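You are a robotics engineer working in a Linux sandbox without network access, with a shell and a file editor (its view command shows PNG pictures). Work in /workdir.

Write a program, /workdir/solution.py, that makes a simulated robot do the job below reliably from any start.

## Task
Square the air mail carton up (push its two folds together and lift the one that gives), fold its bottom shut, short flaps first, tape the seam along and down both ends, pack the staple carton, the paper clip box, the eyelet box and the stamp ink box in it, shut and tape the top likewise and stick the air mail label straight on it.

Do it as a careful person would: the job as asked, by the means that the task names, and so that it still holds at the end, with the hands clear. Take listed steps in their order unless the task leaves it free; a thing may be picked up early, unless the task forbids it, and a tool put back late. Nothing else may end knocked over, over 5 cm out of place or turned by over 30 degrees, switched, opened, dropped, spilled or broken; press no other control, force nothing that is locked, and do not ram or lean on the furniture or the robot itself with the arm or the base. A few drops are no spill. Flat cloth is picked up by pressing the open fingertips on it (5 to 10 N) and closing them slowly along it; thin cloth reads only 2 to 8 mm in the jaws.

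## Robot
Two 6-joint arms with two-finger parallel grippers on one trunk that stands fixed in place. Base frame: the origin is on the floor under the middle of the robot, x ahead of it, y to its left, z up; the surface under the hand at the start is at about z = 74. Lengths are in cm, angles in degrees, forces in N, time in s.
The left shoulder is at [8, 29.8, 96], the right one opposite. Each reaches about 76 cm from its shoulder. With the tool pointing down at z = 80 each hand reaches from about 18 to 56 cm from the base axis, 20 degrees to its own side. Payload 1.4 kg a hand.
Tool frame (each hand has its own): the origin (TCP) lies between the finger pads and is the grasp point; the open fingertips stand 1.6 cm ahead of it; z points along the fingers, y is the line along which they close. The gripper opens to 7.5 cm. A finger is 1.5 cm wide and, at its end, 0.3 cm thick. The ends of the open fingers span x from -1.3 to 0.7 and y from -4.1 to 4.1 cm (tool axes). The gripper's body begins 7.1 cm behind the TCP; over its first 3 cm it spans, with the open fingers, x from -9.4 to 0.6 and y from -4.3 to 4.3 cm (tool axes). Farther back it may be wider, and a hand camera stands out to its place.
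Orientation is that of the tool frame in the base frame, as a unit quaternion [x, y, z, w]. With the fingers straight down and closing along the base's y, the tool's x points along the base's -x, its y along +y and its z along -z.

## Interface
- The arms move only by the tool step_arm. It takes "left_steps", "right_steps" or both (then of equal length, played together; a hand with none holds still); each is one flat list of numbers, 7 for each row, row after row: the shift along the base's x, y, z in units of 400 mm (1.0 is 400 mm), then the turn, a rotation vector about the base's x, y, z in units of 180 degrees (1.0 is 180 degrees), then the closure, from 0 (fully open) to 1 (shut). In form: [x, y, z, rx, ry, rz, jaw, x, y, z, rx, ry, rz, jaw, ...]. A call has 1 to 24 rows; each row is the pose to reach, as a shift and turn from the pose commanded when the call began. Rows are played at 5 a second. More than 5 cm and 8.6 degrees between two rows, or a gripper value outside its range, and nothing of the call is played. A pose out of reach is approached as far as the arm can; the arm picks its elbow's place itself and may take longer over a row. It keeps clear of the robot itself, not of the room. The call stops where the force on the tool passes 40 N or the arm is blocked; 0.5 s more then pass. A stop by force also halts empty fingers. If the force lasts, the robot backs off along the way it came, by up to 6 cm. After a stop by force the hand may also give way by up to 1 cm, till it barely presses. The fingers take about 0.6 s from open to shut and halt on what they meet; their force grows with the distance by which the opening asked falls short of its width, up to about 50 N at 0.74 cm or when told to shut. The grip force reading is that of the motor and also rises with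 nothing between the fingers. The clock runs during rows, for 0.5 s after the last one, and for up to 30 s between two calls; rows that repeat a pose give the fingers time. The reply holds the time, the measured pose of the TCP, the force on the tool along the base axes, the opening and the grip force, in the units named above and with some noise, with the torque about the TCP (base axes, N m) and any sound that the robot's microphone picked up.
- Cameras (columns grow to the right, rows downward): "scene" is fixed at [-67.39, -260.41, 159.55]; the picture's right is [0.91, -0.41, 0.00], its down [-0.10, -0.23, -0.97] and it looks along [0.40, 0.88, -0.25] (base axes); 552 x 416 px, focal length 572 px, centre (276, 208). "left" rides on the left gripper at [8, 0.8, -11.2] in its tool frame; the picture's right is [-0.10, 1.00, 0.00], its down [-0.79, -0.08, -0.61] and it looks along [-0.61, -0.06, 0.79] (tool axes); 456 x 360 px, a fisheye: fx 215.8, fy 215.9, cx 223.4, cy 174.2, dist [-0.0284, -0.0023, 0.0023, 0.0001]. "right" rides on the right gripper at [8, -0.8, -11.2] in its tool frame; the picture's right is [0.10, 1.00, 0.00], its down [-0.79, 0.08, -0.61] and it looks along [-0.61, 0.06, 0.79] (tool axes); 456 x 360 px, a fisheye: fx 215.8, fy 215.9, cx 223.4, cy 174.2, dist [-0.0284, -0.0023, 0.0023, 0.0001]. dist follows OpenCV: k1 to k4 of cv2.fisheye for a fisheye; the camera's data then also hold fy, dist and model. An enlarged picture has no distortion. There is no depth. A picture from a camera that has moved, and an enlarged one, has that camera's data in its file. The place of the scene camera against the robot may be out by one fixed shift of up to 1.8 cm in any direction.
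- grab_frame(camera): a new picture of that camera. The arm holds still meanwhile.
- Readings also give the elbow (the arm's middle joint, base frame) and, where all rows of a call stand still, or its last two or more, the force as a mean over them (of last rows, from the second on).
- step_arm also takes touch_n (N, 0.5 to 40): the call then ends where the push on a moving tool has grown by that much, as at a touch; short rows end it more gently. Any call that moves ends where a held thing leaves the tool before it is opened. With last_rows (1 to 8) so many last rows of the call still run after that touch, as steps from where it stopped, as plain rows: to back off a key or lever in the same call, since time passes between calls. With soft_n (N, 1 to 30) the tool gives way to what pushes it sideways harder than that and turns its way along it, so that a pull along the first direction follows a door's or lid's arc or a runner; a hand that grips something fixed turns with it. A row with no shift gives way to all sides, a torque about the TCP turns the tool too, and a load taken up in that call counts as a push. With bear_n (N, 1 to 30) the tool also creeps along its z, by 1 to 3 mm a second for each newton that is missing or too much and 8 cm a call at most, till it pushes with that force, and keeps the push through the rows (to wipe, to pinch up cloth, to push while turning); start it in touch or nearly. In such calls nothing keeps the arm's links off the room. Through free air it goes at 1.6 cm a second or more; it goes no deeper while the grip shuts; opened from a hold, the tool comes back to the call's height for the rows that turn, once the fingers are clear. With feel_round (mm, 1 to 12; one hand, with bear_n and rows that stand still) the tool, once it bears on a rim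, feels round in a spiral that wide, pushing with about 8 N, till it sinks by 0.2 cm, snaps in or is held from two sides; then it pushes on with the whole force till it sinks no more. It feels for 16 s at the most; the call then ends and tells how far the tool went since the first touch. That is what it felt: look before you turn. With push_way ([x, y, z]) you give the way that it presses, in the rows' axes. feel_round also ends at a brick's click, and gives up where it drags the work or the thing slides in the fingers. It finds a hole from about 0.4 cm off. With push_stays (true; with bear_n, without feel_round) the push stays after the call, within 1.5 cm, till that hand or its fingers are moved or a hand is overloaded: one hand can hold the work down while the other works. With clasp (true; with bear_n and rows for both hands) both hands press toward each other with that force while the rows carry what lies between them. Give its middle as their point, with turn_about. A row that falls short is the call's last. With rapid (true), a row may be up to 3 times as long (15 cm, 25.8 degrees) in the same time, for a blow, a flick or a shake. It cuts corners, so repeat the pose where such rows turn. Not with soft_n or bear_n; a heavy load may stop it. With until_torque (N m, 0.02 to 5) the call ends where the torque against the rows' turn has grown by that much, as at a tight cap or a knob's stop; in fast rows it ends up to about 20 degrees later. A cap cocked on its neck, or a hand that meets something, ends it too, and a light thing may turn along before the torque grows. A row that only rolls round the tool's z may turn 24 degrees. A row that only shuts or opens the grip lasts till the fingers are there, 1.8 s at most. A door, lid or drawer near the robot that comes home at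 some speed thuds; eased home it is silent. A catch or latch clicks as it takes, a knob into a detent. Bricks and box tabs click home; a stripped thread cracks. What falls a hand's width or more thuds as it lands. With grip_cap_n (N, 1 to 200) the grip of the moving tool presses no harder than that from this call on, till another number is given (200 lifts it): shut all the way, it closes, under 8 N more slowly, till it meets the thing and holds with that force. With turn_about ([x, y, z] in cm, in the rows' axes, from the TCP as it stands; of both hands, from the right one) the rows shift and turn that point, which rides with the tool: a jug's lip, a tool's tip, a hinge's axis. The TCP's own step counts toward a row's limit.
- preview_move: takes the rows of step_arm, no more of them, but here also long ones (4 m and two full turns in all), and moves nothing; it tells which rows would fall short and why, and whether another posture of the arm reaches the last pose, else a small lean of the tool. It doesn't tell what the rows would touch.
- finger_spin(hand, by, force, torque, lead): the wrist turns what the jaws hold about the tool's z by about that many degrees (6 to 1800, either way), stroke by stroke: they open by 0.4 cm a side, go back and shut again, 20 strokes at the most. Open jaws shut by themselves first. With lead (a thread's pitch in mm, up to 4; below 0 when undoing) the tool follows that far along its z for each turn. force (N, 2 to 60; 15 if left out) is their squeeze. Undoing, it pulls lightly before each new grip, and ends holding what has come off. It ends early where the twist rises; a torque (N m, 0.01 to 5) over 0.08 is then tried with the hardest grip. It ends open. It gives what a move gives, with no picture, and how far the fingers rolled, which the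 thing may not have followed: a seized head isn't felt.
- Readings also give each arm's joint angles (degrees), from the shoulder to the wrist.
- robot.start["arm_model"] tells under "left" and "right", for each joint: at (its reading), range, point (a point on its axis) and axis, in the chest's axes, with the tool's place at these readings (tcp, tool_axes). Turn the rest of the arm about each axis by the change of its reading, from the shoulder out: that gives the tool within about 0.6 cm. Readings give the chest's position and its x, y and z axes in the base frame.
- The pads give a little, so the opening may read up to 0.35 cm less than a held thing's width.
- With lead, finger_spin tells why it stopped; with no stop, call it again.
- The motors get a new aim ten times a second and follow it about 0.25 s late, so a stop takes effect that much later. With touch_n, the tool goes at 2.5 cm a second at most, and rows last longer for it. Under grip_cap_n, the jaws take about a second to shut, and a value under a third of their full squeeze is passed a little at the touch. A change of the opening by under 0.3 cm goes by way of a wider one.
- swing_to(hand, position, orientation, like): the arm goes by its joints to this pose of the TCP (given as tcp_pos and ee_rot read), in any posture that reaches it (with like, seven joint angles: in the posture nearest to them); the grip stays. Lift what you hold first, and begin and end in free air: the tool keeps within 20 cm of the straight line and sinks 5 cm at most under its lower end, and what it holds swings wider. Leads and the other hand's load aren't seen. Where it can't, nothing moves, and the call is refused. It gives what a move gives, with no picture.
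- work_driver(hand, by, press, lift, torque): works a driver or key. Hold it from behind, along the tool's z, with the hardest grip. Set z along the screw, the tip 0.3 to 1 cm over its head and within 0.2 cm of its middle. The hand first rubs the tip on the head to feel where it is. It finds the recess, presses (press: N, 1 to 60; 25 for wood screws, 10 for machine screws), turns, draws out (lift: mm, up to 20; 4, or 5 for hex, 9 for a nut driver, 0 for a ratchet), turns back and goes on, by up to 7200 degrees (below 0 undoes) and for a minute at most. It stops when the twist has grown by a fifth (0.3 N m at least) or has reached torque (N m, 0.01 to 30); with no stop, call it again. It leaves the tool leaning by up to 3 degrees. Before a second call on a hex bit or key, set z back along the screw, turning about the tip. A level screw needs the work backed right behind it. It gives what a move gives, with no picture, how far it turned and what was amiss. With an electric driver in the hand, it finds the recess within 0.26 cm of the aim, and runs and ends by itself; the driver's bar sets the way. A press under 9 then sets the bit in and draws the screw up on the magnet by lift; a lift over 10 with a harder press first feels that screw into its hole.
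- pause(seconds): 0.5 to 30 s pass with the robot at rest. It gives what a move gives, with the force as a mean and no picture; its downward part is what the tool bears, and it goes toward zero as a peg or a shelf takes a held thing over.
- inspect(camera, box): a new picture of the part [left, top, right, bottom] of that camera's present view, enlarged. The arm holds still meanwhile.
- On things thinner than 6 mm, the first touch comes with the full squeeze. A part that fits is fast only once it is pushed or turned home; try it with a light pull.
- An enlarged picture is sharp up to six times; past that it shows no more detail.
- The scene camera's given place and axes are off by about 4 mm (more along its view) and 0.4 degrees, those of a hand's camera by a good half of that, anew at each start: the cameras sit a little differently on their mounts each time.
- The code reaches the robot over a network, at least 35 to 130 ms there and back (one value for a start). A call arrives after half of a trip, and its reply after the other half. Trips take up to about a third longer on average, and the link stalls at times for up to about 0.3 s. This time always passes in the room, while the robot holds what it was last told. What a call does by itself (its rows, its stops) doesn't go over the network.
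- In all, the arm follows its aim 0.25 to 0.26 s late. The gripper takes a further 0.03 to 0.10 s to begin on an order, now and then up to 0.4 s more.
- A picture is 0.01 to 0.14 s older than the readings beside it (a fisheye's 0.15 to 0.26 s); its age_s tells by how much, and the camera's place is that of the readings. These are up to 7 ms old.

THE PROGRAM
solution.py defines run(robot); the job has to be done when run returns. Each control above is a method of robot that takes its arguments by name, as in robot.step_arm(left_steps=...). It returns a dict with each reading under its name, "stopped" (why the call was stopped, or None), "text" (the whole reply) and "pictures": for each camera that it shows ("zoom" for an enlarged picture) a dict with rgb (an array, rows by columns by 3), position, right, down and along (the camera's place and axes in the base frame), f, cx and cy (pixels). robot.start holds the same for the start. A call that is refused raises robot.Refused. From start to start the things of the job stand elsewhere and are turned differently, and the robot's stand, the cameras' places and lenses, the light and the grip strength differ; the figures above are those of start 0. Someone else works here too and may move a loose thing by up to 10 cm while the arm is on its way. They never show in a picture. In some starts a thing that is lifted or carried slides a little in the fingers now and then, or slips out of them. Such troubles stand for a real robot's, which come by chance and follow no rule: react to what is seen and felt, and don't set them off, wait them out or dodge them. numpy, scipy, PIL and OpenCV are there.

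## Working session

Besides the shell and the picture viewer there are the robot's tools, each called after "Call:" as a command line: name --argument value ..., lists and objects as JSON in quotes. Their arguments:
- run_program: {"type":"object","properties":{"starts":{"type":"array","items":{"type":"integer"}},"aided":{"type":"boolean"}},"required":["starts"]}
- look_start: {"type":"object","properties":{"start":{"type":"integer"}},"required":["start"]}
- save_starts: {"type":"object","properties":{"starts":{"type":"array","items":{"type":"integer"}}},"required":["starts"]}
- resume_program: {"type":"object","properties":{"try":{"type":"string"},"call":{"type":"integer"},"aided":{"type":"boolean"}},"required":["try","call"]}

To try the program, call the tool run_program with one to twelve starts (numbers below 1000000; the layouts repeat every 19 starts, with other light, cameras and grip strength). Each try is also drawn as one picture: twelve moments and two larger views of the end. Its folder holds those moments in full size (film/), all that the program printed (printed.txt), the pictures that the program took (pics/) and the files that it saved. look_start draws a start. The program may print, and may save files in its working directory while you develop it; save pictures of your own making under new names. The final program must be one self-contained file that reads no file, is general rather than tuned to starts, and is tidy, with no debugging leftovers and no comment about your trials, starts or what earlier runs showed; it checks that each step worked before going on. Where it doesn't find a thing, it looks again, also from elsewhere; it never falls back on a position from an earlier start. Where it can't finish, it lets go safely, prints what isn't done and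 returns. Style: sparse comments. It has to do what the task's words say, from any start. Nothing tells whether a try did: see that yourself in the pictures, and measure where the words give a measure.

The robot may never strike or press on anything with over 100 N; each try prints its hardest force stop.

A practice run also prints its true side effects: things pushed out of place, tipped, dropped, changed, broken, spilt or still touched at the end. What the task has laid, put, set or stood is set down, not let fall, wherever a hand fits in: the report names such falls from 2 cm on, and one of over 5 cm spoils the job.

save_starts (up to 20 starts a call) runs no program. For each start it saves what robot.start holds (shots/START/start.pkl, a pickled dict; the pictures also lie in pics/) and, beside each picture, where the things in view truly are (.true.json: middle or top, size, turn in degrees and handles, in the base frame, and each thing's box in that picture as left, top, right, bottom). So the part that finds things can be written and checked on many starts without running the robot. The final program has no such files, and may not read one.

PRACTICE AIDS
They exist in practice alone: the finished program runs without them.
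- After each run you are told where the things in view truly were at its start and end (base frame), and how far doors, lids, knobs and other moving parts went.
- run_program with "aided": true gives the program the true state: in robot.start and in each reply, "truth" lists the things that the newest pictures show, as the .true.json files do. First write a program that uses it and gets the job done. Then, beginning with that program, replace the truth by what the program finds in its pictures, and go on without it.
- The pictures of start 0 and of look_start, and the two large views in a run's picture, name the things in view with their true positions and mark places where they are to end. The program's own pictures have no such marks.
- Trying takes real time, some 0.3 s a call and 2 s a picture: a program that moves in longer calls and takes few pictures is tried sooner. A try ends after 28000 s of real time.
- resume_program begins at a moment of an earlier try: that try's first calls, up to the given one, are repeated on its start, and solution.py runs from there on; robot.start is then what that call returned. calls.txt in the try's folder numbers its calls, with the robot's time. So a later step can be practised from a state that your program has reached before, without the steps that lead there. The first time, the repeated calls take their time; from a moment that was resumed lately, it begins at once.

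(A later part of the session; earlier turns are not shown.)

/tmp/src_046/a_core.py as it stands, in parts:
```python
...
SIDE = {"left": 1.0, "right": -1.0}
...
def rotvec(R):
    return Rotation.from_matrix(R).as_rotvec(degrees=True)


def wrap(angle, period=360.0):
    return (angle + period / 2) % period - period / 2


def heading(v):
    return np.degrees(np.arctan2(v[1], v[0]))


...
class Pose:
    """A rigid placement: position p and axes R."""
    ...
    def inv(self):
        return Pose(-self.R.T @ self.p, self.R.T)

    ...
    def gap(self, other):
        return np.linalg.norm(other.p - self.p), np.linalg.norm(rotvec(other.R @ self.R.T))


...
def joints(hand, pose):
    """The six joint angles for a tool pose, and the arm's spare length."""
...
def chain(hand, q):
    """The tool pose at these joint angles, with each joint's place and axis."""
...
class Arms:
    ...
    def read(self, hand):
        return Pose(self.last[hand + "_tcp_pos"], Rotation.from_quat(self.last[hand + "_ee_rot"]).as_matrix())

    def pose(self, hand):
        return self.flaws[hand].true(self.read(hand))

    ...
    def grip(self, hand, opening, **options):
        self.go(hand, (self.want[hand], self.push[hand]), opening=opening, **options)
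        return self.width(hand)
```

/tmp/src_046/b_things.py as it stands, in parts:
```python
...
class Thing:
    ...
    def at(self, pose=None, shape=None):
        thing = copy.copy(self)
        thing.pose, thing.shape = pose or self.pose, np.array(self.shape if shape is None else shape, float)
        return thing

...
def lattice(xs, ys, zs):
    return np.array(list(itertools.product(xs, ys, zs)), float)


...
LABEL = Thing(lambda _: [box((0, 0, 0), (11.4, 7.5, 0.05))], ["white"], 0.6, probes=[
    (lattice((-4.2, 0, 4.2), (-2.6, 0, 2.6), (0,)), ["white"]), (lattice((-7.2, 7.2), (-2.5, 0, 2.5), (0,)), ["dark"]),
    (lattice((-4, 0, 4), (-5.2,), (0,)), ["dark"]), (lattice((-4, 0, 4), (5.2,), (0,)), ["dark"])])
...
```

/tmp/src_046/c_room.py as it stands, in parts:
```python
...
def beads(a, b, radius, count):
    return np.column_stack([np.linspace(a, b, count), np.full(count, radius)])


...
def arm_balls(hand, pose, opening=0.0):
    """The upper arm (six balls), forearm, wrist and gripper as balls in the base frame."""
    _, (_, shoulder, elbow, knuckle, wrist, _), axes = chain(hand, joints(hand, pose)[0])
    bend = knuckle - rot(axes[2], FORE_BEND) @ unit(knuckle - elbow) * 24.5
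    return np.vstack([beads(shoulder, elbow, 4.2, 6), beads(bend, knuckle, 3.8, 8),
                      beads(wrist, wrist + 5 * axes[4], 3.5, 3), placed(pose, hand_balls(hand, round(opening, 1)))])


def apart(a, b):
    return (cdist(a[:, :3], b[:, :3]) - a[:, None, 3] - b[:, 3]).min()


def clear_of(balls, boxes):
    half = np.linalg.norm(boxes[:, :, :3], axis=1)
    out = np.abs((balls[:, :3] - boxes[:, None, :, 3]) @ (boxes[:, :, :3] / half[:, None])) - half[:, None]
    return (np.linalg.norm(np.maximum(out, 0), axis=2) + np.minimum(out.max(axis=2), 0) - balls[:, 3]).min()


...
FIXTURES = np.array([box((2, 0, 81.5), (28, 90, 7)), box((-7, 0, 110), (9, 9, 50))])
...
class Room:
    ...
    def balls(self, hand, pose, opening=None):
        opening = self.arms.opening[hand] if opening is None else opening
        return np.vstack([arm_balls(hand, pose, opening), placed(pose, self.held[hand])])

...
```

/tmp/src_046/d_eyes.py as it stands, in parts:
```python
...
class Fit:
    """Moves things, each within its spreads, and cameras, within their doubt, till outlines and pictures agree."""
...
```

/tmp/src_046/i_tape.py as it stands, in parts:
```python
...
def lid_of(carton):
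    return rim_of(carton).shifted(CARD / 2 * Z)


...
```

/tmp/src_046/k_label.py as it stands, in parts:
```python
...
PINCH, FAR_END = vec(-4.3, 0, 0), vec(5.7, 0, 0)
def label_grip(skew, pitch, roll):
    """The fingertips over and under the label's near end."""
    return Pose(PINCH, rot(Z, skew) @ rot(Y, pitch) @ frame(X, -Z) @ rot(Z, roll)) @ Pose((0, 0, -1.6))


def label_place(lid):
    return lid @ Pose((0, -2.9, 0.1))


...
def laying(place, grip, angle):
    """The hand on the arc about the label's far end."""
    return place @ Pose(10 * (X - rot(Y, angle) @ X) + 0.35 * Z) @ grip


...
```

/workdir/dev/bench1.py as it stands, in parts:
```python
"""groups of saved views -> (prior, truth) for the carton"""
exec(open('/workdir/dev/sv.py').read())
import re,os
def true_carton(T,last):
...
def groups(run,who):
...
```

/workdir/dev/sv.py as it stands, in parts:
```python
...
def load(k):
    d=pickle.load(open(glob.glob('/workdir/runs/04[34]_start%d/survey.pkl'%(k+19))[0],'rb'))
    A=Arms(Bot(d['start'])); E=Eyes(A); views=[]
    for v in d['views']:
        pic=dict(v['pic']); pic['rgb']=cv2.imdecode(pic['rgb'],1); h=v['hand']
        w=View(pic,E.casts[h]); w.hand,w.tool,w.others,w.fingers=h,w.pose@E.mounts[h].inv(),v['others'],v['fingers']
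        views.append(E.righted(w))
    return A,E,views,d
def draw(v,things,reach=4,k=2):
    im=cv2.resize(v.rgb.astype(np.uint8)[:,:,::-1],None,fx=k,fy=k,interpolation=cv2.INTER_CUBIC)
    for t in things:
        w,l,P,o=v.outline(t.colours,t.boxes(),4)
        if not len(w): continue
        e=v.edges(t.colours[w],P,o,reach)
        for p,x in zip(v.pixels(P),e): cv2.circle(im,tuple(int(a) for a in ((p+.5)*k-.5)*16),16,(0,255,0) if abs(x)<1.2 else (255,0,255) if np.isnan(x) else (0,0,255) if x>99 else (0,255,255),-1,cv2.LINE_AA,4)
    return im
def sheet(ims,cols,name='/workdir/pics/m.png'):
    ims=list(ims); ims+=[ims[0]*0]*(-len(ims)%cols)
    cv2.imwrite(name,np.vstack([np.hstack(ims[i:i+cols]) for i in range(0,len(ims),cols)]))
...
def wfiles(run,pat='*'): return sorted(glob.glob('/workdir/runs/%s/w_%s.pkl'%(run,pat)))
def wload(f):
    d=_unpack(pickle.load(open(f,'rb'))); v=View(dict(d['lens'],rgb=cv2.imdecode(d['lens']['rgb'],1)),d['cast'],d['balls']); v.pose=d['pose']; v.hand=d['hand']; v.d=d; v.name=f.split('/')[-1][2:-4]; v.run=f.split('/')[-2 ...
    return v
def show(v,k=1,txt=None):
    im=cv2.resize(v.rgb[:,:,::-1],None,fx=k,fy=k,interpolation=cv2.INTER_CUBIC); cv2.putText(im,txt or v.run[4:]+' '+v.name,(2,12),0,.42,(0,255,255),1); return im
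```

```bash
cd /workdir && cat > /tmp/t6.py <<'EOF'
exec(open('/workdir/dev/sv.py').read())
import collections,re
D=[x for s in (3,4) for x in pickle.load(open('runs/047_start%d/prev.pkl'%s,'rb'))]
print(collections.Counter(re.sub(r'[-\d.]+','#',t)[:200] for *_,t in D).most_common(8))
bad=np.array([bool(re.search(r"row 2[^;]*robot's body",t)) for *_,t in D]); print(bad.mean())
F=[]
for h,p,R,t in D:
    P=Pose(p,R); q,_=joints(h,P); B=arm_balls(h,P,7.5); _,pl,ax=chain(h,q)
    F.append([clear_of(B[6:14],FIXTURES[:1]),clear_of(B[14:17],FIXTURES[:1]),clear_of(B[17:23],FIXTURES[:1]),clear_of(B[23:],FIXTURES[:1]),apart(B[17:],B[:6]),apart(B[17:23],B[6:14]),apart(B[26:],B[6:13]),q[2],q[3],abs(q[4]-90),pl[3][0],pl[3][2],pl[4][0],pl[4][2],apart(B[6:],beads((6,30*SIDE[h],85),(6,30*SIDE[h],96),4.5,4))])
F=np.array(F); names='fore-beam wrist-beam cam-beam hand-beam hand-upper cam-fore hand-fore q3 q4 q5 kx kz wx wz base'.split()
for i,n in enumerate(names): print('%-11s'%n,'bad',np.percentile(F[bad,i],[0,10,50,90,100]),'ok',np.percentile(F[~bad,i],[0,2,10,50,90,98,100]))
pickle.dump((F,bad,names,D),open('/tmp/prev.pkl','wb'))
EOF
python3 /tmp/t6.py
```

```text
[('every row is in reach', 1186), ("right hand would fall short: row # (row #: the arm would meet the robot's body; short by # cm and # degrees; no clear posture reaches the last pose from here; it does with the tool turned by [#, #, #]", 45), ('left hand would fall short: row # (row #: the arm would meet the other arm; short by # cm and # degrees; no clear posture reaches the last pose from here; it does with the tool turned by [#, #, #] deg', 43), ("left hand would fall short: row # (row #: the arm would meet the robot's body; short by # cm and # degrees; no clear posture reaches the last pose from here; it does with the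 tool turned by [#, #, #] ", 32), ("left hand would fall short: row # (row #: the arm would meet the robot's body; short by # cm and # degrees; another posture of the arm reaches the last pose)", 19), ("right hand would fall short: row # (row #: the arm would meet the robot's body; short by # cm and # degrees; another posture of the arm reaches the last pose)", 18), ("left hand would fall short: row # (row #: the arm would meet the robot's body; short by # cm and # degrees; no clear posture reaches the last pose from here)", 13), ("right hand would fall short: row # (row #: the arm would meet the robot's body; short by # cm and # degrees; no clear posture reaches the last pose from here)", 12)]
0.09928571428571428
fore-beam   bad [ 9.14 13.55 19.15 23.51 26.48] ok [ 3.63 11.51 16.41 22.95 28.62 31.03 33.96]
wrist-beam  bad [ 5.19  8.01 12.52 16.82 19.78] ok [ 0.6   7.25 11.43 17.56 23.2  26.05 28.65]
cam-beam    bad [-0.65  2.57  8.49 13.01 17.11] ok [ 0.09  2.61  5.97 13.02 19.54 22.56 28.14]
hand-beam   bad [-0.99 -0.67  0.57  5.64  8.86] ok [-0.87  0.79  2.49  8.15 15.02 18.44 21.84]
hand-upper  bad [-3.81 -0.12  6.75 12.45 19.22] ok [-0.04  2.42  5.68 12.6  18.78 20.97 23.29]
cam-fore    bad [5.77 7.06 8.19 8.8  9.15] ok [5.01 5.9  7.07 8.18 8.76 9.09 9.16]
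hand-fore   bad [ 8.92 10.54 11.99 12.96 13.33] ok [ 8.94  9.91 10.65 12.09 13.02 13.33 13.43]
q3          bad [106.1  123.95 145.72 158.48 166.81] ok [105.05 105.83 109.54 126.92 146.92 159.11 165.55]
q4          bad [-26.58  12.31  42.93  59.77  76.46] ok [-53.49 -13.04  12.59  42.26  64.58  74.4   79.95]
q5          bad [ 0.13  1.83 13.99 35.69 45.55] ok [ 0.    0.15  1.01 10.96 34.99 45.01 49.54]
kx          bad [ 7.21 13.06 21.59 28.2  36.89] ok [ 7.42 13.81 19.1  28.43 37.66 41.35 43.52]
kz          bad [ 94.37  99.69 106.03 111.83 115.08] ok [ 89.8   95.89 100.37 107.   114.01 116.47 117.91]
wx          bad [ 7.02 14.18 21.59 27.05 33.56] ok [ 7.32 14.14 20.03 28.71 36.81 39.77 42.19]
wz          bad [ 86.98  92.7   99.25 104.88 107.79] ok [ 84.57  89.29  93.18  99.89 106.81 109.18 110.54]
base        bad [-2.79  0.24  6.64 12.48 19.18] ok [ 0.84  3.69  6.94 13.69 20.04 23.17 24.66]
```

```bash
cd /workdir && cat > /tmp/t7.py <<'EOF'
exec(open('/workdir/dev/sv.py').read())
import re
F,bad,names,D=pickle.load(open('/tmp/prev.pkl','rb'))
other=np.array(['other arm' in t for *_,t in D])
Ps=[Pose(p,R) for h,p,R,t in D]; H=[d[0] for d in D]
ok=~bad&~other
def dist(points,b):
    half=np.linalg.norm(b[:,:3],axis=0); out=np.abs(points-b[:,3])-half
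    return np.linalg.norm(np.maximum(out,0),axis=-1)+np.minimum(out.max(axis=-1),0)
grid=lattice(np.arange(-14,13,1.),np.arange(-8,8.1,2),np.arange(-22,3,1.))
W=np.array([P@(grid*(1,SIDE[h],1)) for P,h in zip(Ps,H)])
base=np.array([(6,30*SIDE[h]) for h in H])
ds={'beam':dist(W,FIXTURES[0]),'base':np.sqrt(((W[:,:,:2]-base[:,None])**2).sum(-1)+np.maximum(W[:,:,2]-96,0)**2)}
left=bad.copy()
for it in range(7):
    best=(0,)
    for n,d in ds.items():
        lim=np.sort(d[ok],axis=0)[1]; c=(d[left]<lim).sum(0); k=c.argmax()
        if c[k]>best[0]: best=(c[k],n,k,lim[k])
    c,n,k,lim=best; print(c,n,grid[k],'r %.1f'%lim); left&=~(ds[n][:,k]<lim)
print(left.sum(),bad.sum())
for i in np.flatnonzero(left)[:20]: print(np.round(joints(H[i],Ps[i])[0]),F[i,[1,2,3,4,14]],re.findall(r'short by[^;)]*',D[i][3]))
EOF
python3 /tmp/t7.py
```

```text
19 beam [ 0.  6. -1.] r 0.9
18 beam [ 0. -6.  1.] r 0.2
15 base [  4.   0. -10.] r 11.0
10 beam [0. 0. 2.] r 2.8
8 beam [-10.   2.  -2.] r 0.6
8 beam [  6.   0. -14.] r 4.7
5 beam [-2. -6. -4.] r 1.6
56 139
[-65.  16. 147.  -2. 103.  50.] [ 6.89  4.44  2.33 13.7  13.21] ['short by 12.5 cm and 29.0 degrees']
[  11.    9.  147.   37.   82. -107.] [10.14 11.15 -0.16  8.12  5.35] ['short by 1.6 cm and 6.0 degrees']
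[ -6.   1. 161.  10.  73. 104.] [ 7.36  8.31 -0.13  7.42  7.  ] ['short by 0.9 cm and 3.0 degrees']
[-11. -15. 149.  42. 101. -42.] [14.56  7.6   2.82  3.21  4.32] ['short by 9.0 cm and 9.0 degrees']
[ 21.  -9. 146.  46.  50.  -6.] [14.12 12.36  4.71  0.73  1.72] ['short by 5.0 cm and 8.0 degrees']
[-58. -13. 134.  48. 104. -31.] [18.83 11.81  5.71  6.05  7.48] ['short by 18.1 cm and 13.0 degrees']
[-53. -35. 159.  52.  96. 102.] [13.15 11.61 -0.03  1.06  0.19] ['short by 10.1 cm and 46.0 degrees']
[  9. -25. 150.  55.  76. -68.] [15.09 13.98  0.96  1.74  2.68] ['short by 0.7 cm and 2.0 degrees']
[-41. -35. 153.  56. 100.  64.] [15.47 13.89  0.87  0.44  1.25] ['short by 3.6 cm and 12.0 degrees']
[-35.  -1. 146.  41. 120. -78.] [11.56  1.87  2.56  7.67  7.27] ['short by 14.2 cm and 20.0 degrees']
[-49. -43. 157.  31. 103. -55.] [16.24  8.22  3.79  6.19  7.67] ['short by 19.7 cm and 18.0 degrees']
[-36.  16. 143.  49. 124.  57.] [ 7.85 10.57 -0.73  6.66  6.04] ['short by 0.9 cm and 4.0 degrees']
[ 38. -34. 154.  68.  63. -93.] [14.33 15.33  4.55 -2.17 -1.96] ['short by 2.9 cm and 13.0 degrees']
[ 54.   0. 152.  14.  71.  92.] [ 8.11  1.   -0.87 11.33 12.01] ['short by 2.3 cm and 6.0 degrees']
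[-42. -27. 147.  30.  92. -19.] [17.61  8.57  5.58  2.02  3.58] ['short by 13.8 cm and 11.0 degrees']
[ 45.  24. 135.  47.  62. -69.] [ 6.81 10.18 -0.57 10.3   8.89] ['short by 1.2 cm and 6.0 degrees']
[ 16. -11. 149.  32.  85. -13.] [14.18  6.9   4.57  0.2   1.51] ['short by 3.2 cm and 4.0 degrees']
[-56.  -5. 128.  76. 131. -97.] [17.28  8.47  7.59  5.95  7.51] ['short by 17.0 cm and 27.0 degrees']
[-69. -11. 136.  60. 103.  55.] [16.28 15.74  3.17  5.03  6.7 ] ['short by 16.8 cm and 56.0 degrees']
[-24. -31. 145.  50.  75. -38.] [18.76 14.55  3.42  4.53  5.13] ['short by 13.8 cm and 9.0 degrees']
```

```bash
cd /workdir && cat > /tmp/t8.py <<'EOF'
exec(open('/workdir/dev/sv.py').read())
import re
F,bad,names,D=pickle.load(open('/tmp/prev.pkl','rb'))
for i in np.flatnonzero(bad):
    h,p,R,t=D[i]
    if min(F[i,3],F[i,2])>1.5 and F[i,4]>3 and F[i,14]>3:
        print(h[0],np.round(joints(h,Pose(p,R))[0]),np.round(p),F[i,[1,2,3,4,14]],re.findall(r'row \d:|short by[^;)]*',t)[-2:], 'another' in t)
ok=np.array(['every row' in t for *_,t in D])
print('ok near 44:')
Q=np.array([joints(h,Pose(p,R))[0]*(SIDE[h],1,1,1,1,SIDE[h]) for h,p,R,t in D]); Q[:,4]=[90+(q-90)*SIDE[d[0]] for q,d in zip(Q[:,4],D)]
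for i in np.argsort(np.abs((Q-(25,8,137,41,61,103))*(.5,1,1,1,.7,.5)).sum(1))[:10]: print(D[i][0][0],np.round(Q[i]),ok[i],F[i,[1,2,3,4,14]])
EOF
python3 /tmp/t8.py; sed -n 255,263p runs/046_start44/log.txt | cut -c1-200; grep -n "\[26[0-2]\]" runs/046_start44/log.txt | cut -c1-200
```

```text
r [-65.  16. 147.  -2. 103.  50.] [ 24. -51.  77.] [ 6.89  4.44  2.33 13.7  13.21] ['row 2:', 'short by 12.5 cm and 29.0 degrees'] True
l [-11. -15. 149.  42. 101. -42.] [22. 27. 84.] [14.56  7.6   2.82  3.21  4.32] ['row 2:', 'short by 9.0 cm and 9.0 degrees'] True
r [-58. -13. 134.  48. 104. -31.] [ 19. -47.  90.] [18.83 11.81  5.71  6.05  7.48] ['row 2:', 'short by 18.1 cm and 13.0 degrees'] True
l [-35.  -1. 146.  41. 120. -78.] [23. 24. 82.] [11.56  1.87  2.56  7.67  7.27] ['row 2:', 'short by 14.2 cm and 20.0 degrees'] True
r [-49. -43. 157.  31. 103. -55.] [ 20. -46.  89.] [16.24  8.22  3.79  6.19  7.67] ['row 2:', 'short by 19.7 cm and 18.0 degrees'] True
l [-56.  -5. 128.  76. 131. -97.] [21. 21. 92.] [17.28  8.47  7.59  5.95  7.51] ['row 2:', 'short by 17.0 cm and 27.0 degrees'] False
l [-69. -11. 136.  60. 103.  55.] [18. 18. 90.] [16.28 15.74  3.17  5.03  6.7 ] ['row 2:', 'short by 16.8 cm and 56.0 degrees'] False
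l [-24. -31. 145.  50.  75. -38.] [18. 17. 91.] [18.76 14.55  3.42  4.53  5.13] ['row 2:', 'short by 13.8 cm and 9.0 degrees'] True
l [ -6. -48. 164.  30. 110. -78.] [26. 30. 88.] [13.8   6.49  3.98  3.83  4.83] ['row 2:', 'short by 12.4 cm and 37.0 degrees'] True
l [-41.  -8. 131.  55.  97. -40.] [20. 17. 89.] [18.88 13.32  4.67  6.83  8.2 ] ['row 2:', 'short by 15.7 cm and 3.0 degrees'] False
l [ -7. -23. 159.  23. 104. -52.] [25. 28. 83.] [12.11  3.32  2.79  6.55  6.4 ] ['row 2:', 'short by 14.5 cm and 24.0 degrees'] True
r [-46.   9. 133.  53. 122. -82.] [ 23. -40.  83.] [12.27  4.7   3.84  9.31 10.06] ['row 2:', 'short by 18.8 cm and 19.0 degrees'] True
l [ 32.  44. 112.  71.  76.  79.] [20. 39. 79.] [13.01  6.36  1.58 12.36  9.54] ['row 2:', 'short by 7.6 cm and 18.0 degrees'] True
r [-64.  39. 107.  54.  82.  62.] [ 19. -54.  77.] [15.31 10.24  5.84 19.22 19.18] ['row 2:', 'short by 15.0 cm and 31.0 degrees'] True
l [-16.  -6. 150.  11.  64. -42.] [27. 14. 86.] [14.46  7.44  7.54  8.18  9.44] ['row 2:', 'short by 18.2 cm and 17.0 degrees'] True
r [-42. -32. 157.  25. 107. -52.] [ 23. -43.  87.] [14.27  5.55  4.73  7.4   8.52] ['row 2:', 'short by 19.3 cm and 15.0 degrees'] True
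r [-80.  24. 120.  44. 123.  -8.] [ 19. -53.  83.] [15.62  6.22  7.5   9.57 11.25] ['row 2:', 'short by 24.7 cm and 33.0 degrees'] True
l [-21.  -4. 146.  35.  95. -59.] [23. 21. 82.] [13.29  6.4   3.01  8.76  8.3 ] ['row 2:', 'short by 18.7 cm and 18.0 degrees'] True
l [ 29.  21. 149. -27. 118.  -9.] [30. 52. 77.] [10.77  3.59  8.83 16.42 12.72] ['row 2:', 'short by 5.0 cm and 12.0 degrees'] True
l [-29.   6. 135.  43. 123. -45.] [27. 26. 84.] [15.03  4.89  8.86  7.43  8.36] ['row 2:', 'short by 14.6 cm and 16.0 degrees'] False
l [-59.  30. 113.  47. 114. -15.] [25. 10. 81.] [ 9.52  5.87  2.5  11.12 13.55] ['row 2:', 'short by 24.1 cm and 26.0 degrees'] False
r [-84.  10. 124.  43. 134. -53.] [ 18. -56.  88.] [18.53  7.96  8.71 15.62 16.7 ] ['row 2:', 'short by 31.4 cm and 26.0 degrees'] True
l [-43. -25. 158.   3.  67.   2.] [20.  8. 88.] [13.77  2.75  2.61  5.69  5.56] ['row 2:', 'short by 18.9 cm and 29.0 degrees'] True
l [-39. -28. 150.  29.  99. -49.] [23. 15. 89.] [16.55  8.19  6.33  7.05  8.33] ['row 2:', 'short by 19.4 cm and 15.0 degrees'] True
l [-66.   3. 121.  57. 112. -32.] [19. 11. 90.] [17.7  12.85  2.46  7.47  9.69] ['row 2:', 'short by 20.1 cm and 18.0 degrees'] False
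r [-54.  10. 129.  41.  90. -24.] [ 18. -50.  83.] [14.26  8.48  3.99  9.09 10.65] ['row 2:', 'short by 21.1 cm and 11.0 degrees'] True
l [-46. -18. 143.  18.  73.  10.] [22.  7. 90.] [17.88  7.13  5.09  7.1   8.71] ['row 2:', 'short by 14.5 cm and 22.0 degrees'] True
r [  5. -31. 143.  58.  90. -31.] [ 20. -31.  91.] [19.78 14.33  4.15  3.33  4.  ] ['row 2:', 'short by 6.5 cm and 7.0 degrees'] True
ok near 44:
l [ 23.  -2. 142.  57.  60.  98.] True [13.81  4.26  1.67  5.16  5.7 ]
l [ 25.   8. 119.  55.  60.  94.] True [22.09 15.78 13.37 15.84 17.47]
l [ 38.  -4. 137.  24.  59. 106.] True [17.35 17.21 11.18 16.3  17.22]
l [ 15.  -4. 144.  43.  67.  87.] True [14.34  6.73  4.03  7.91  7.96]
l [ 54.  11. 132.  43.  80. 108.] True [12.34 11.39  2.19 12.85 13.18]
r [ 46.   9. 133.  53.  58.  82.] False [12.27  4.7   3.84  9.31 10.06]
l [ 30. -10. 141.  50.  59.  90.] True [15.97  6.78  5.66  7.38  8.5 ]
l [ 19.  17. 125.  32.  73. 103.] True [19.02 18.77 13.24 18.85 19.5 ]
l [ 24.  14. 135.  38.  92.  84.] True [13.9  10.26  4.11 13.29 12.56]
l [-18.   4. 123.  41.  65. 100.] True [22.95 23.39 13.87 17.8  19.42]
   [278] left hand out of reach, approached as far as the arm can: row 10 (row 10: the arm would meet the robot's body; short by 0.2 cm and 7.0 degrees)
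[278] take_up:4 | l (29.8 34.8 80.3) e(0.0 0.0 0.0) F(1 0 -0) w6.8  bb=90 fb=90 lb=90 lw=87
[279] let_go:3 | l (29.7 34.8 80.3) e(-0.0 0.0 -0.0) F(1 1 -1) w6.8  bb=90 fb=90 lb=90 lw=87
[280] let_go:4 | l (29.7 34.8 80.3) e(-0.0 -0.0 -0.0) F(1 1 -0) w6.8  bb=90 fb=90 lb=90 lw=87
[281] take_up:16 | l (28.5 35.1 82.1) e(-0.1 -0.0 -0.0) F(-2 1 -1) w6.8  bb=90 fb=90 lb=90 lw=87
[282] ~seek_box:5 | l (29.5 31.7 99.4) e(-0.1 0.0 -0.1) F(0 -0 -2) w0.0  lb=90 lw=87
[284] ~take_box:5 | l (28.8 35.0 82.0) e(-0.0 -0.0 -0.1) F(0 -0 1) w6.8  bb=90 fb=90 lb=90 lw=87
[285] SEE eyelet box (28.6 34.6 74.0) hd -78  0.88/43 ERR(-0.1 0.1 -0.0)(-0.0 0.0 -0.1)
   [286] left hand out of reach, approached as far as the arm can: row 11 (row 11: the arm would meet the robot's body; short by 0.2 cm and 7.0 degrees)
236:[260] ~take_box:5 | l (28.2 35.2 82.0) e(-0.3 -0.0 -0.1) F(-0 0 1) w6.8  bb=90 fb=90 lb=90 lw=87
237:[261] SEE eyelet box (28.6 34.6 74.0) hd 102  0.88/42 ERR(-0.1 0.1 -0.0)(-0.0 -0.0 -0.1)
238:   [262] left hand out of reach, approached as far as the arm can: row 11 (row 11: the arm would meet the robot's body; short by 0.3 cm and 8.0 degrees)
239:[262] take_up:4 | l (29.4 35.0 80.1) e(0.0 0.0 0.0) F(2 0 1) w6.8  bb=90 fb=90 lb=90 lw=87
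```

```bash
cd /workdir && cat > /tmp/t9.py <<'EOF'
exec(open('/workdir/dev/sv.py').read())
F=wfiles('046_start38','*label*'); print([f.split('/')[-1] for f in F])
V=[wload(f) for f in F]
sheet([show(v) for v in V],4)
EOF
python3 /tmp/t9.py; sed -n '/==== 10/,/==== 11/p' runs/046_start38/log.txt | cut -c1-150 | sed -n 10,45p
```

```text
['w_422_take_label_r.pkl', 'w_432_lay_label_l.pkl', 'w_433_lay_label_r.pkl', 'w_436_lay_label_l.pkl', 'w_437_lay_label_r.pkl', 'w_440_lay_label_l.pkl', 'w_441_lay_label_r.pkl', 'w_444_lay_label_l.pkl', 'w_445_lay_label_r.pkl', 'w_469_stick_label_l.pkl', 'w_470_stick_label_r.pkl']
[419] SEE carton (42.6 2.0 79.3) hd 78  0.70/150 shape(88 85 92 81 93 88 94 87 93) ERR(-0.0 0.1 0.1)(-0.0 0.1 -0.0)(0 -5 3 -9 3 -2 4 -3 3)
[420] ~stick_label:3 | l (30.6 36.1 99.4) e(0.0 0.1 -0.1) F(2 0 1) w7.5  bb=90 bt=90 fb=90 ft=90 lt=90 rb=90 rt=90
[421] ~take_label:2 | r (47.1 -58.4 86.6) e(-0.2 -0.1 0.1) F(-0 2 -0) w3.0  bb=90 bt=90 ft=90 lb=90 lt=90 lw=87
[422] SEE label (56.0 -55.1 81.5) hd 21  0.88/35 ERR(-0.2 -0.5 -0.0)(0.0 0.0 -0.1)
[423] take_label:5 | r (52.1 -56.8 81.8) e(0.0 0.0 0.3) F(-1 3 0) w3.0  bb=90 bt=90 ft=90 lb=90 lt=90 lw=87
[424] take_label:6 | r (52.2 -57.0 82.8) e(0.1 -0.2 1.2) F(-3 1 2) w0.0  bb=90 bt=90 ft=90 lb=90 lt=90 lw=87
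[425] take_label:7 | r (49.2 -57.7 82.8) e(-0.1 0.2 -0.2) F(2 -2 -1) w0.0  bb=90 bt=90 ft=90 lb=90 lt=90 lw=87
[426] take_label:8 | r (48.2 -58.0 93.2) e(-0.2 0.3 -0.3) F(0 1 -0) w0.0  bb=90 bt=90 ft=90 lb=90 lt=90 lw=87
[428] ~lay_label:7 | r (46.1 4.1 94.9) e(-0.1 0.0 0.3) F(0 -0 1) w0.0  bt=90 fb=90 ft=90 lb=90 lt=90 lw=87 rt=90
[430] ~lay_label:7 | l (47.8 12.9 93.7) e(-0.1 0.1 0.1) F(-3 0 -1) w3.5  bt=90 fb=90 ft=90 lb=90 lt=90 lw=87 rt=90
[433] SEE carton (42.4 2.0 79.3) hd 78  0.88/176 shape(87 85 92 81 93 87 93 90 93) ERR(-0.2 0.1 0.1)(0.1 -0.0 0.1)(-0 -5 2 -9 3 -3 3 -0 3)
[434] lay_label:10 | r (45.4 0.9 93.0) e(-0.0 -0.1 -0.2) F(1 0 -0) w0.0  bt=90 fb=90 ft=90 lt=90 lw=87 rb=90 rt=90
[437] SEE carton (42.5 1.8 79.3) hd 78  0.93/173 shape(87 85 92 81 93 87 93 90 93) ERR(-0.1 -0.1 0.1)(-0.1 0.0 -0.1)(0 -5 2 -9 3 -3 3 0 3)
[438] lay_label:10 | r (44.9 -2.5 89.3) e(0.1 -0.0 0.1) F(0 1 0) w0.0  bt=90 fb=90 ft=90 lt=90 lw=87 rb=90 rt=90
[441] SEE carton (42.5 1.9 79.3) hd 78  0.90/152 shape(87 86 91 81 93 88 93 88 93) ERR(-0.1 -0.0 0.1)(-0.1 -0.1 -0.1)(-0 -4 2 -9 3 -2 3 -2 3)
[442] lay_label:10 | r (44.6 -3.2 86.1) e(0.0 0.1 0.0) F(-0 -0 1) w0.0  bb=90 bt=90 fb=90 ft=90 lt=90 rb=90 rt=90
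[445] SEE carton (42.5 1.8 79.3) hd 78  0.87/151 shape(87 88 91 81 93 89 93 88 93) ERR(-0.1 -0.1 0.1)(-0.1 0.0 -0.0)(0 -2 1 -9 3 -2 3 -2 3)
[446] lay_label:12 | l (45.8 3.9 86.7) e(-0.1 0.0 0.1) F(1 -1 1) w3.5  bt=90 ft=90 lb=90 lt=90 lw=87 rb=90 rt=90
[448] lay_label:13 | l (45.8 3.9 85.3) e(-0.1 0.1 0.4) F(0 0 10) w3.5  bt=90 fb=90 ft=90 lb=90 lt=90 lw=87 rt=90
[450] lay_label:14 | l (45.3 0.9 85.3) e(-0.0 -0.0 0.4) F(-0 1 7) w3.5  bt=90 fb=90 ft=90 lt=90 lw=87 rb=90 rt=90
[452] lay_label:16 | r (44.3 -3.4 85.7) e(-0.2 -0.1 -0.8) F(1 1 -1) w1.4  bt=90 fb=90 ft=90 lt=90 lw=87 rb=90 rt=90
[454] lay_label:17 | r (43.7 -6.7 86.3) e(-0.1 0.0 -0.2) F(1 1 -1) w1.4  bt=90 fb=90 ft=90 lt=90 lw=87 rb=90 rt=90
[456] lay_label:18 | r (42.7 -12.5 90.4) e(0.1 0.1 -0.1) F(0 0 -0) w1.4  bt=90 fb=90 ft=90 lb=90 lt=90 lw=87 rt=90
[458] lay_label:20 | l (44.4 -2.2 85.4) e(-0.2 0.0 0.4) F(0 -0 10) w3.5  bb=90 bt=90 fb=90 ft=90 lt=90 rb=90 rt=90
[460] lay_label:20 | l (44.1 -4.2 85.4) e(-0.1 -0.0 0.4) F(-1 0 10) w3.5  bb=90 bt=90 fb=90 ft=90 lt=90 rb=90 rt=90
[462] lay_label:20 | l (45.4 2.0 85.3) e(-0.1 0.1 0.4) F(0 1 10) w3.5  bt=90 fb=90 ft=90 lb=90 lt=90 lw=87 rt=90
[464] lay_label:20 | l (46.4 6.1 85.3) e(0.0 0.1 0.4) F(-0 -0 10) w3.5  bt=90 fb=90 ft=90 lb=90 lt=90 lw=87 rt=90
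[466] lay_label:22 | l (47.7 12.7 93.4) e(-0.1 0.1 -0.3) F(-2 -1 -1) w3.5  bt=90 ft=90 lb=90 lt=90 lw=87 rb=90 rt=90
[468] ~stick_label:7 | l (27.7 21.3 103.7) e(0.0 -0.1 0.0) F(1 -1 1) w0.0 | r (27.7 -21.3 103.7) e(0.1 0.0 0.0) F(1 -1 -1) w0.0  bt=90 ft=90 lt=90 lw=
[470] SEE label (45.1 1.6 84.6) hd 78  0.84/36 ERR(-0.2 0.0 0.1)(-0.0 -0.0 0.7)
CHECKPOINT 11 call 471 t=858 cpu=25
==== 11 put the tape gun back
```

View /workdir/pics/m.png

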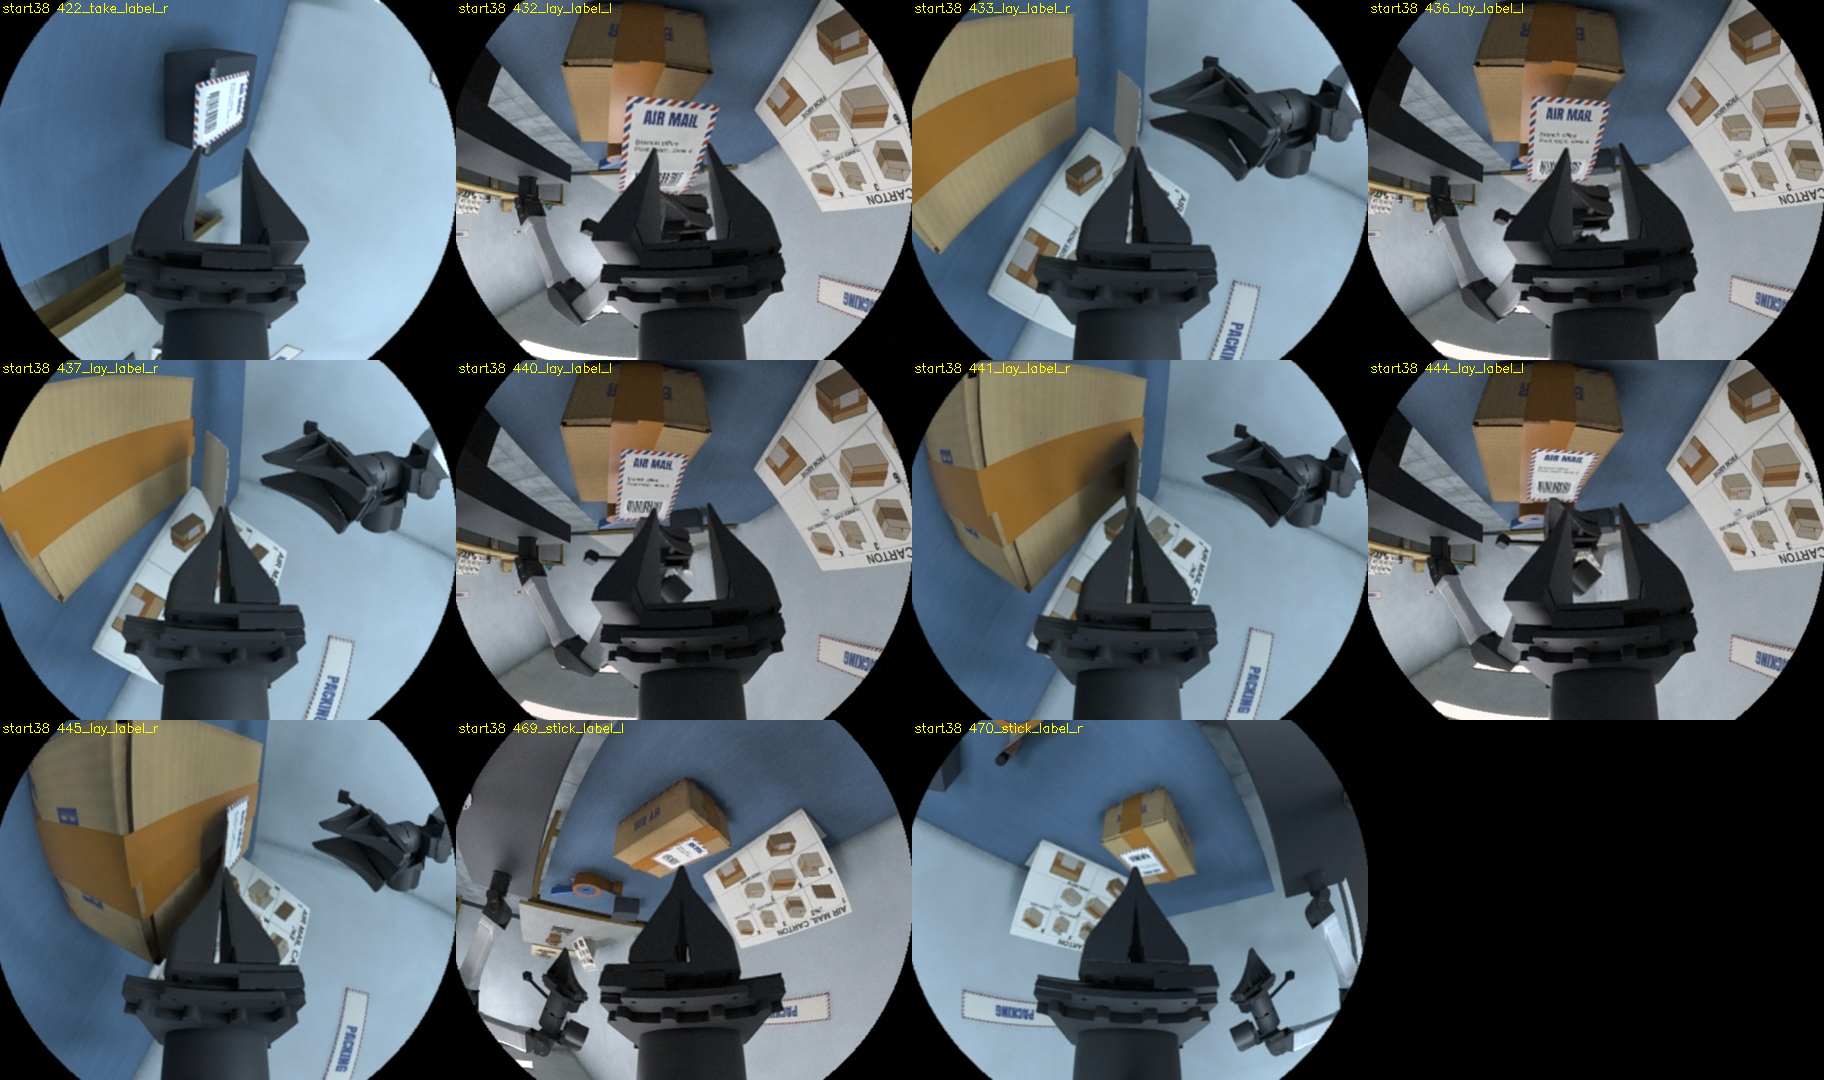

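```bash
cd /workdir && cat > /tmp/t10.py <<'EOF'
exec(open('/workdir/dev/bench1.py').read())
ims=[]
for run in ('046_start38','046_start39','046_start42','046_start54'):
    G=groups(run,('lay_label',))
    fin=wload(wfiles(run,'*stick_label_r')[0]); T=fin.d['truth']['air mail label']; c=true_carton(fin.d['truth'],{}) or fin.d['things']['carton']
    lid=lid_of(c); print(run,'final skew %.1f'%wrap(T['yaw']+90-heading(lid.R[:,0]),180),'place',lid.inv()@T['centre'])
    for (V,prior,t),angle in zip(G,(75,55,25,6)):
        place=label_place(lid_of(prior)); hand=V[0].d['hands']['right']
        v=V[0]; v.balls=v.balls[:-3]
        # nominal label pose: rigid with the hand
        skews=[(laying(place,label_grip(s,22,r),angle).gap(hand)[1],s,r) for s in range(-30,31,10) for r in (90,-90)]
        _,s,r=min(skews); grip=label_grip(s,22,r); nominal=hand@grip.inv()
        for spread in ((1,1,.3,3,10,10),):
            f=Fit([LABEL.at(nominal)],[(1,1,1,10,10,10)],[v],(25,20,14,9,6,4,3))
            rel=nominal.inv()@f.thing.pose; tr=v.d['truth'].get('air mail label')
            far=nominal.inv()@(f.thing.pose@FAR_END)
            print('  ',angle,s,r,'%.2f/%d'%(f.share,f.count),rel.p,rotvec(rel.R),'far',far,'err',f.error,'true',tr and nominal.inv()@tr['centre'])
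        if angle in(55,25): ims.append(draw(v,[f.thing],k=2)[80:400,280:600])
sheet(ims,4)
EOF
python3 /tmp/t10.py
```

```text
046_start38 final skew -0.4 place [ 0.67 -2.61  0.04]
   75 0 90 0.38/13 [ 0.79  0.95 -0.59] [-26.37  -3.47 -10.3 ] far [ 6.39  0.04 -0.02] err [0.22 0.87 0.28 1.72 1.55 3.32] true [-0.2  -0.05 -2.85]
   55 0 90 0.30/7 [-0.55  1.19  0.57] [ 5.42 -3.09 15.05] far [4.95 2.65 0.95] err [0.52 0.99 0.63 6.36 5.9  4.39] true [-0.08  0.23 -2.86]
   25 0 90 0.56/27 [ 0.83  0.53 -1.24] [ 4.66 27.63 -1.99] far [ 5.88  0.45 -3.89] err [0.2  0.48 0.26 2.38 2.   2.07] true [ 0.29  0.18 -2.21]
   6 0 90 0.77/30 [ 0.79  0.54 -0.46] [-1.21  8.82 -0.75] far [ 6.43  0.45 -1.33] err [0.21 0.46 0.29 1.48 1.68 1.2 ] true [ 0.77  0.16 -0.64]
046_start39 final skew -0.9 place [ 0.44 -2.79  0.03]
   75 0 90 0.27/14 [ 1.57  0.43 -1.68] [-29.13   5.8    2.82] far [ 7.24  0.56 -2.3 ] err [0.19 0.58 0.29 1.77 2.1  0.93] true [-0.23 -0.31 -3.08]
   55 0 90 0.36/8 [-0.03 -0.35  0.84] [ 1.8  -0.76  3.11] far [ 5.66 -0.04  0.92] err [0.69 0.98 0.27 1.01 2.41 7.26] true [-0.06  0.02 -3.02]
   25 0 90 0.51/20 [-0.44  0.31 -1.47] [ 0.74 13.59  3.61] far [ 5.09  0.68 -2.8 ] err [0.23 0.63 0.25 1.9  3.5  1.39] true [ 0.32 -0.05 -2.25]
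   6 0 90 0.71/27 [ 0.5   0.35 -0.68] [ 0.63  7.42 -1.71] far [ 6.15  0.19 -1.41] err [0.21 0.51 0.3  1.4  1.77 1.43] true [ 0.81  0.02 -0.73]
046_start42 final skew 3.1 place [ 0.61 -2.56  0.05]
   75 10 90 0.22/8 [ 0.49  0.89 -0.67] [-13.96  -3.92  -5.44] far [ 6.15  0.4  -0.22] err [0.49 0.9  0.42 2.92 4.65 3.91] true [ 0.05 -0.09 -2.95]
   55 10 90 0.24/6 [-0.01 -0.22  0.83] [-4.85 -1.79 -1.31] far [ 5.69 -0.34  1.01] err [0.94 0.98 0.42 2.59 8.29 9.5 ] true [ 0.21  0.18 -2.91]
   25 10 90 0.58/25 [ 0.65  0.44 -1.47] [-0.53 25.44  2.78] far [ 5.8   0.69 -3.91] err [0.22 0.49 0.28 3.47 2.5  2.19] true [ 0.57  0.24 -2.12]
   6 10 90 0.72/28 [ 0.42  0.53 -0.73] [-0.7   7.67  1.04] far [ 6.07  0.63 -1.49] err [0.22 0.45 0.31 1.62 2.2  1.18] true [ 1.01  0.38 -0.51]
046_start54 final skew 0.5 place [ 0.12 -2.74  0.03]
   75 0 90 0.18/3 [-0.09  0.17 -0.07] [0.69 1.26 1.35] far [ 5.61  0.31 -0.19] err [0.9  0.98 0.59 4.33 8.33 9.37] true [-0.65 -0.23 -2.75]
   55 0 90 0.35/7 [ 0.02 -0.49  0.75] [-4.65 -4.36  3.94] far [ 5.69 -0.08  1.17] err [0.74 0.98 0.27 0.97 2.29 7.5 ] true [-0.41  0.03 -2.81]
   25 0 90 0.57/23 [-0.46  0.42 -1.11] [ 0.22 17.12  4.25] far [ 4.97  0.84 -2.79] err [0.21 0.52 0.25 1.95 2.79 1.76] true [-0.15  0.09 -2.19]
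   6 0 90 0.76/29 [ 0.33  0.4  -0.65] [0.68 8.   0.11] far [ 5.98  0.42 -1.45] err [0.21 0.47 0.28 1.34 1.74 1.27] true [ 0.45  0.07 -0.54]
```

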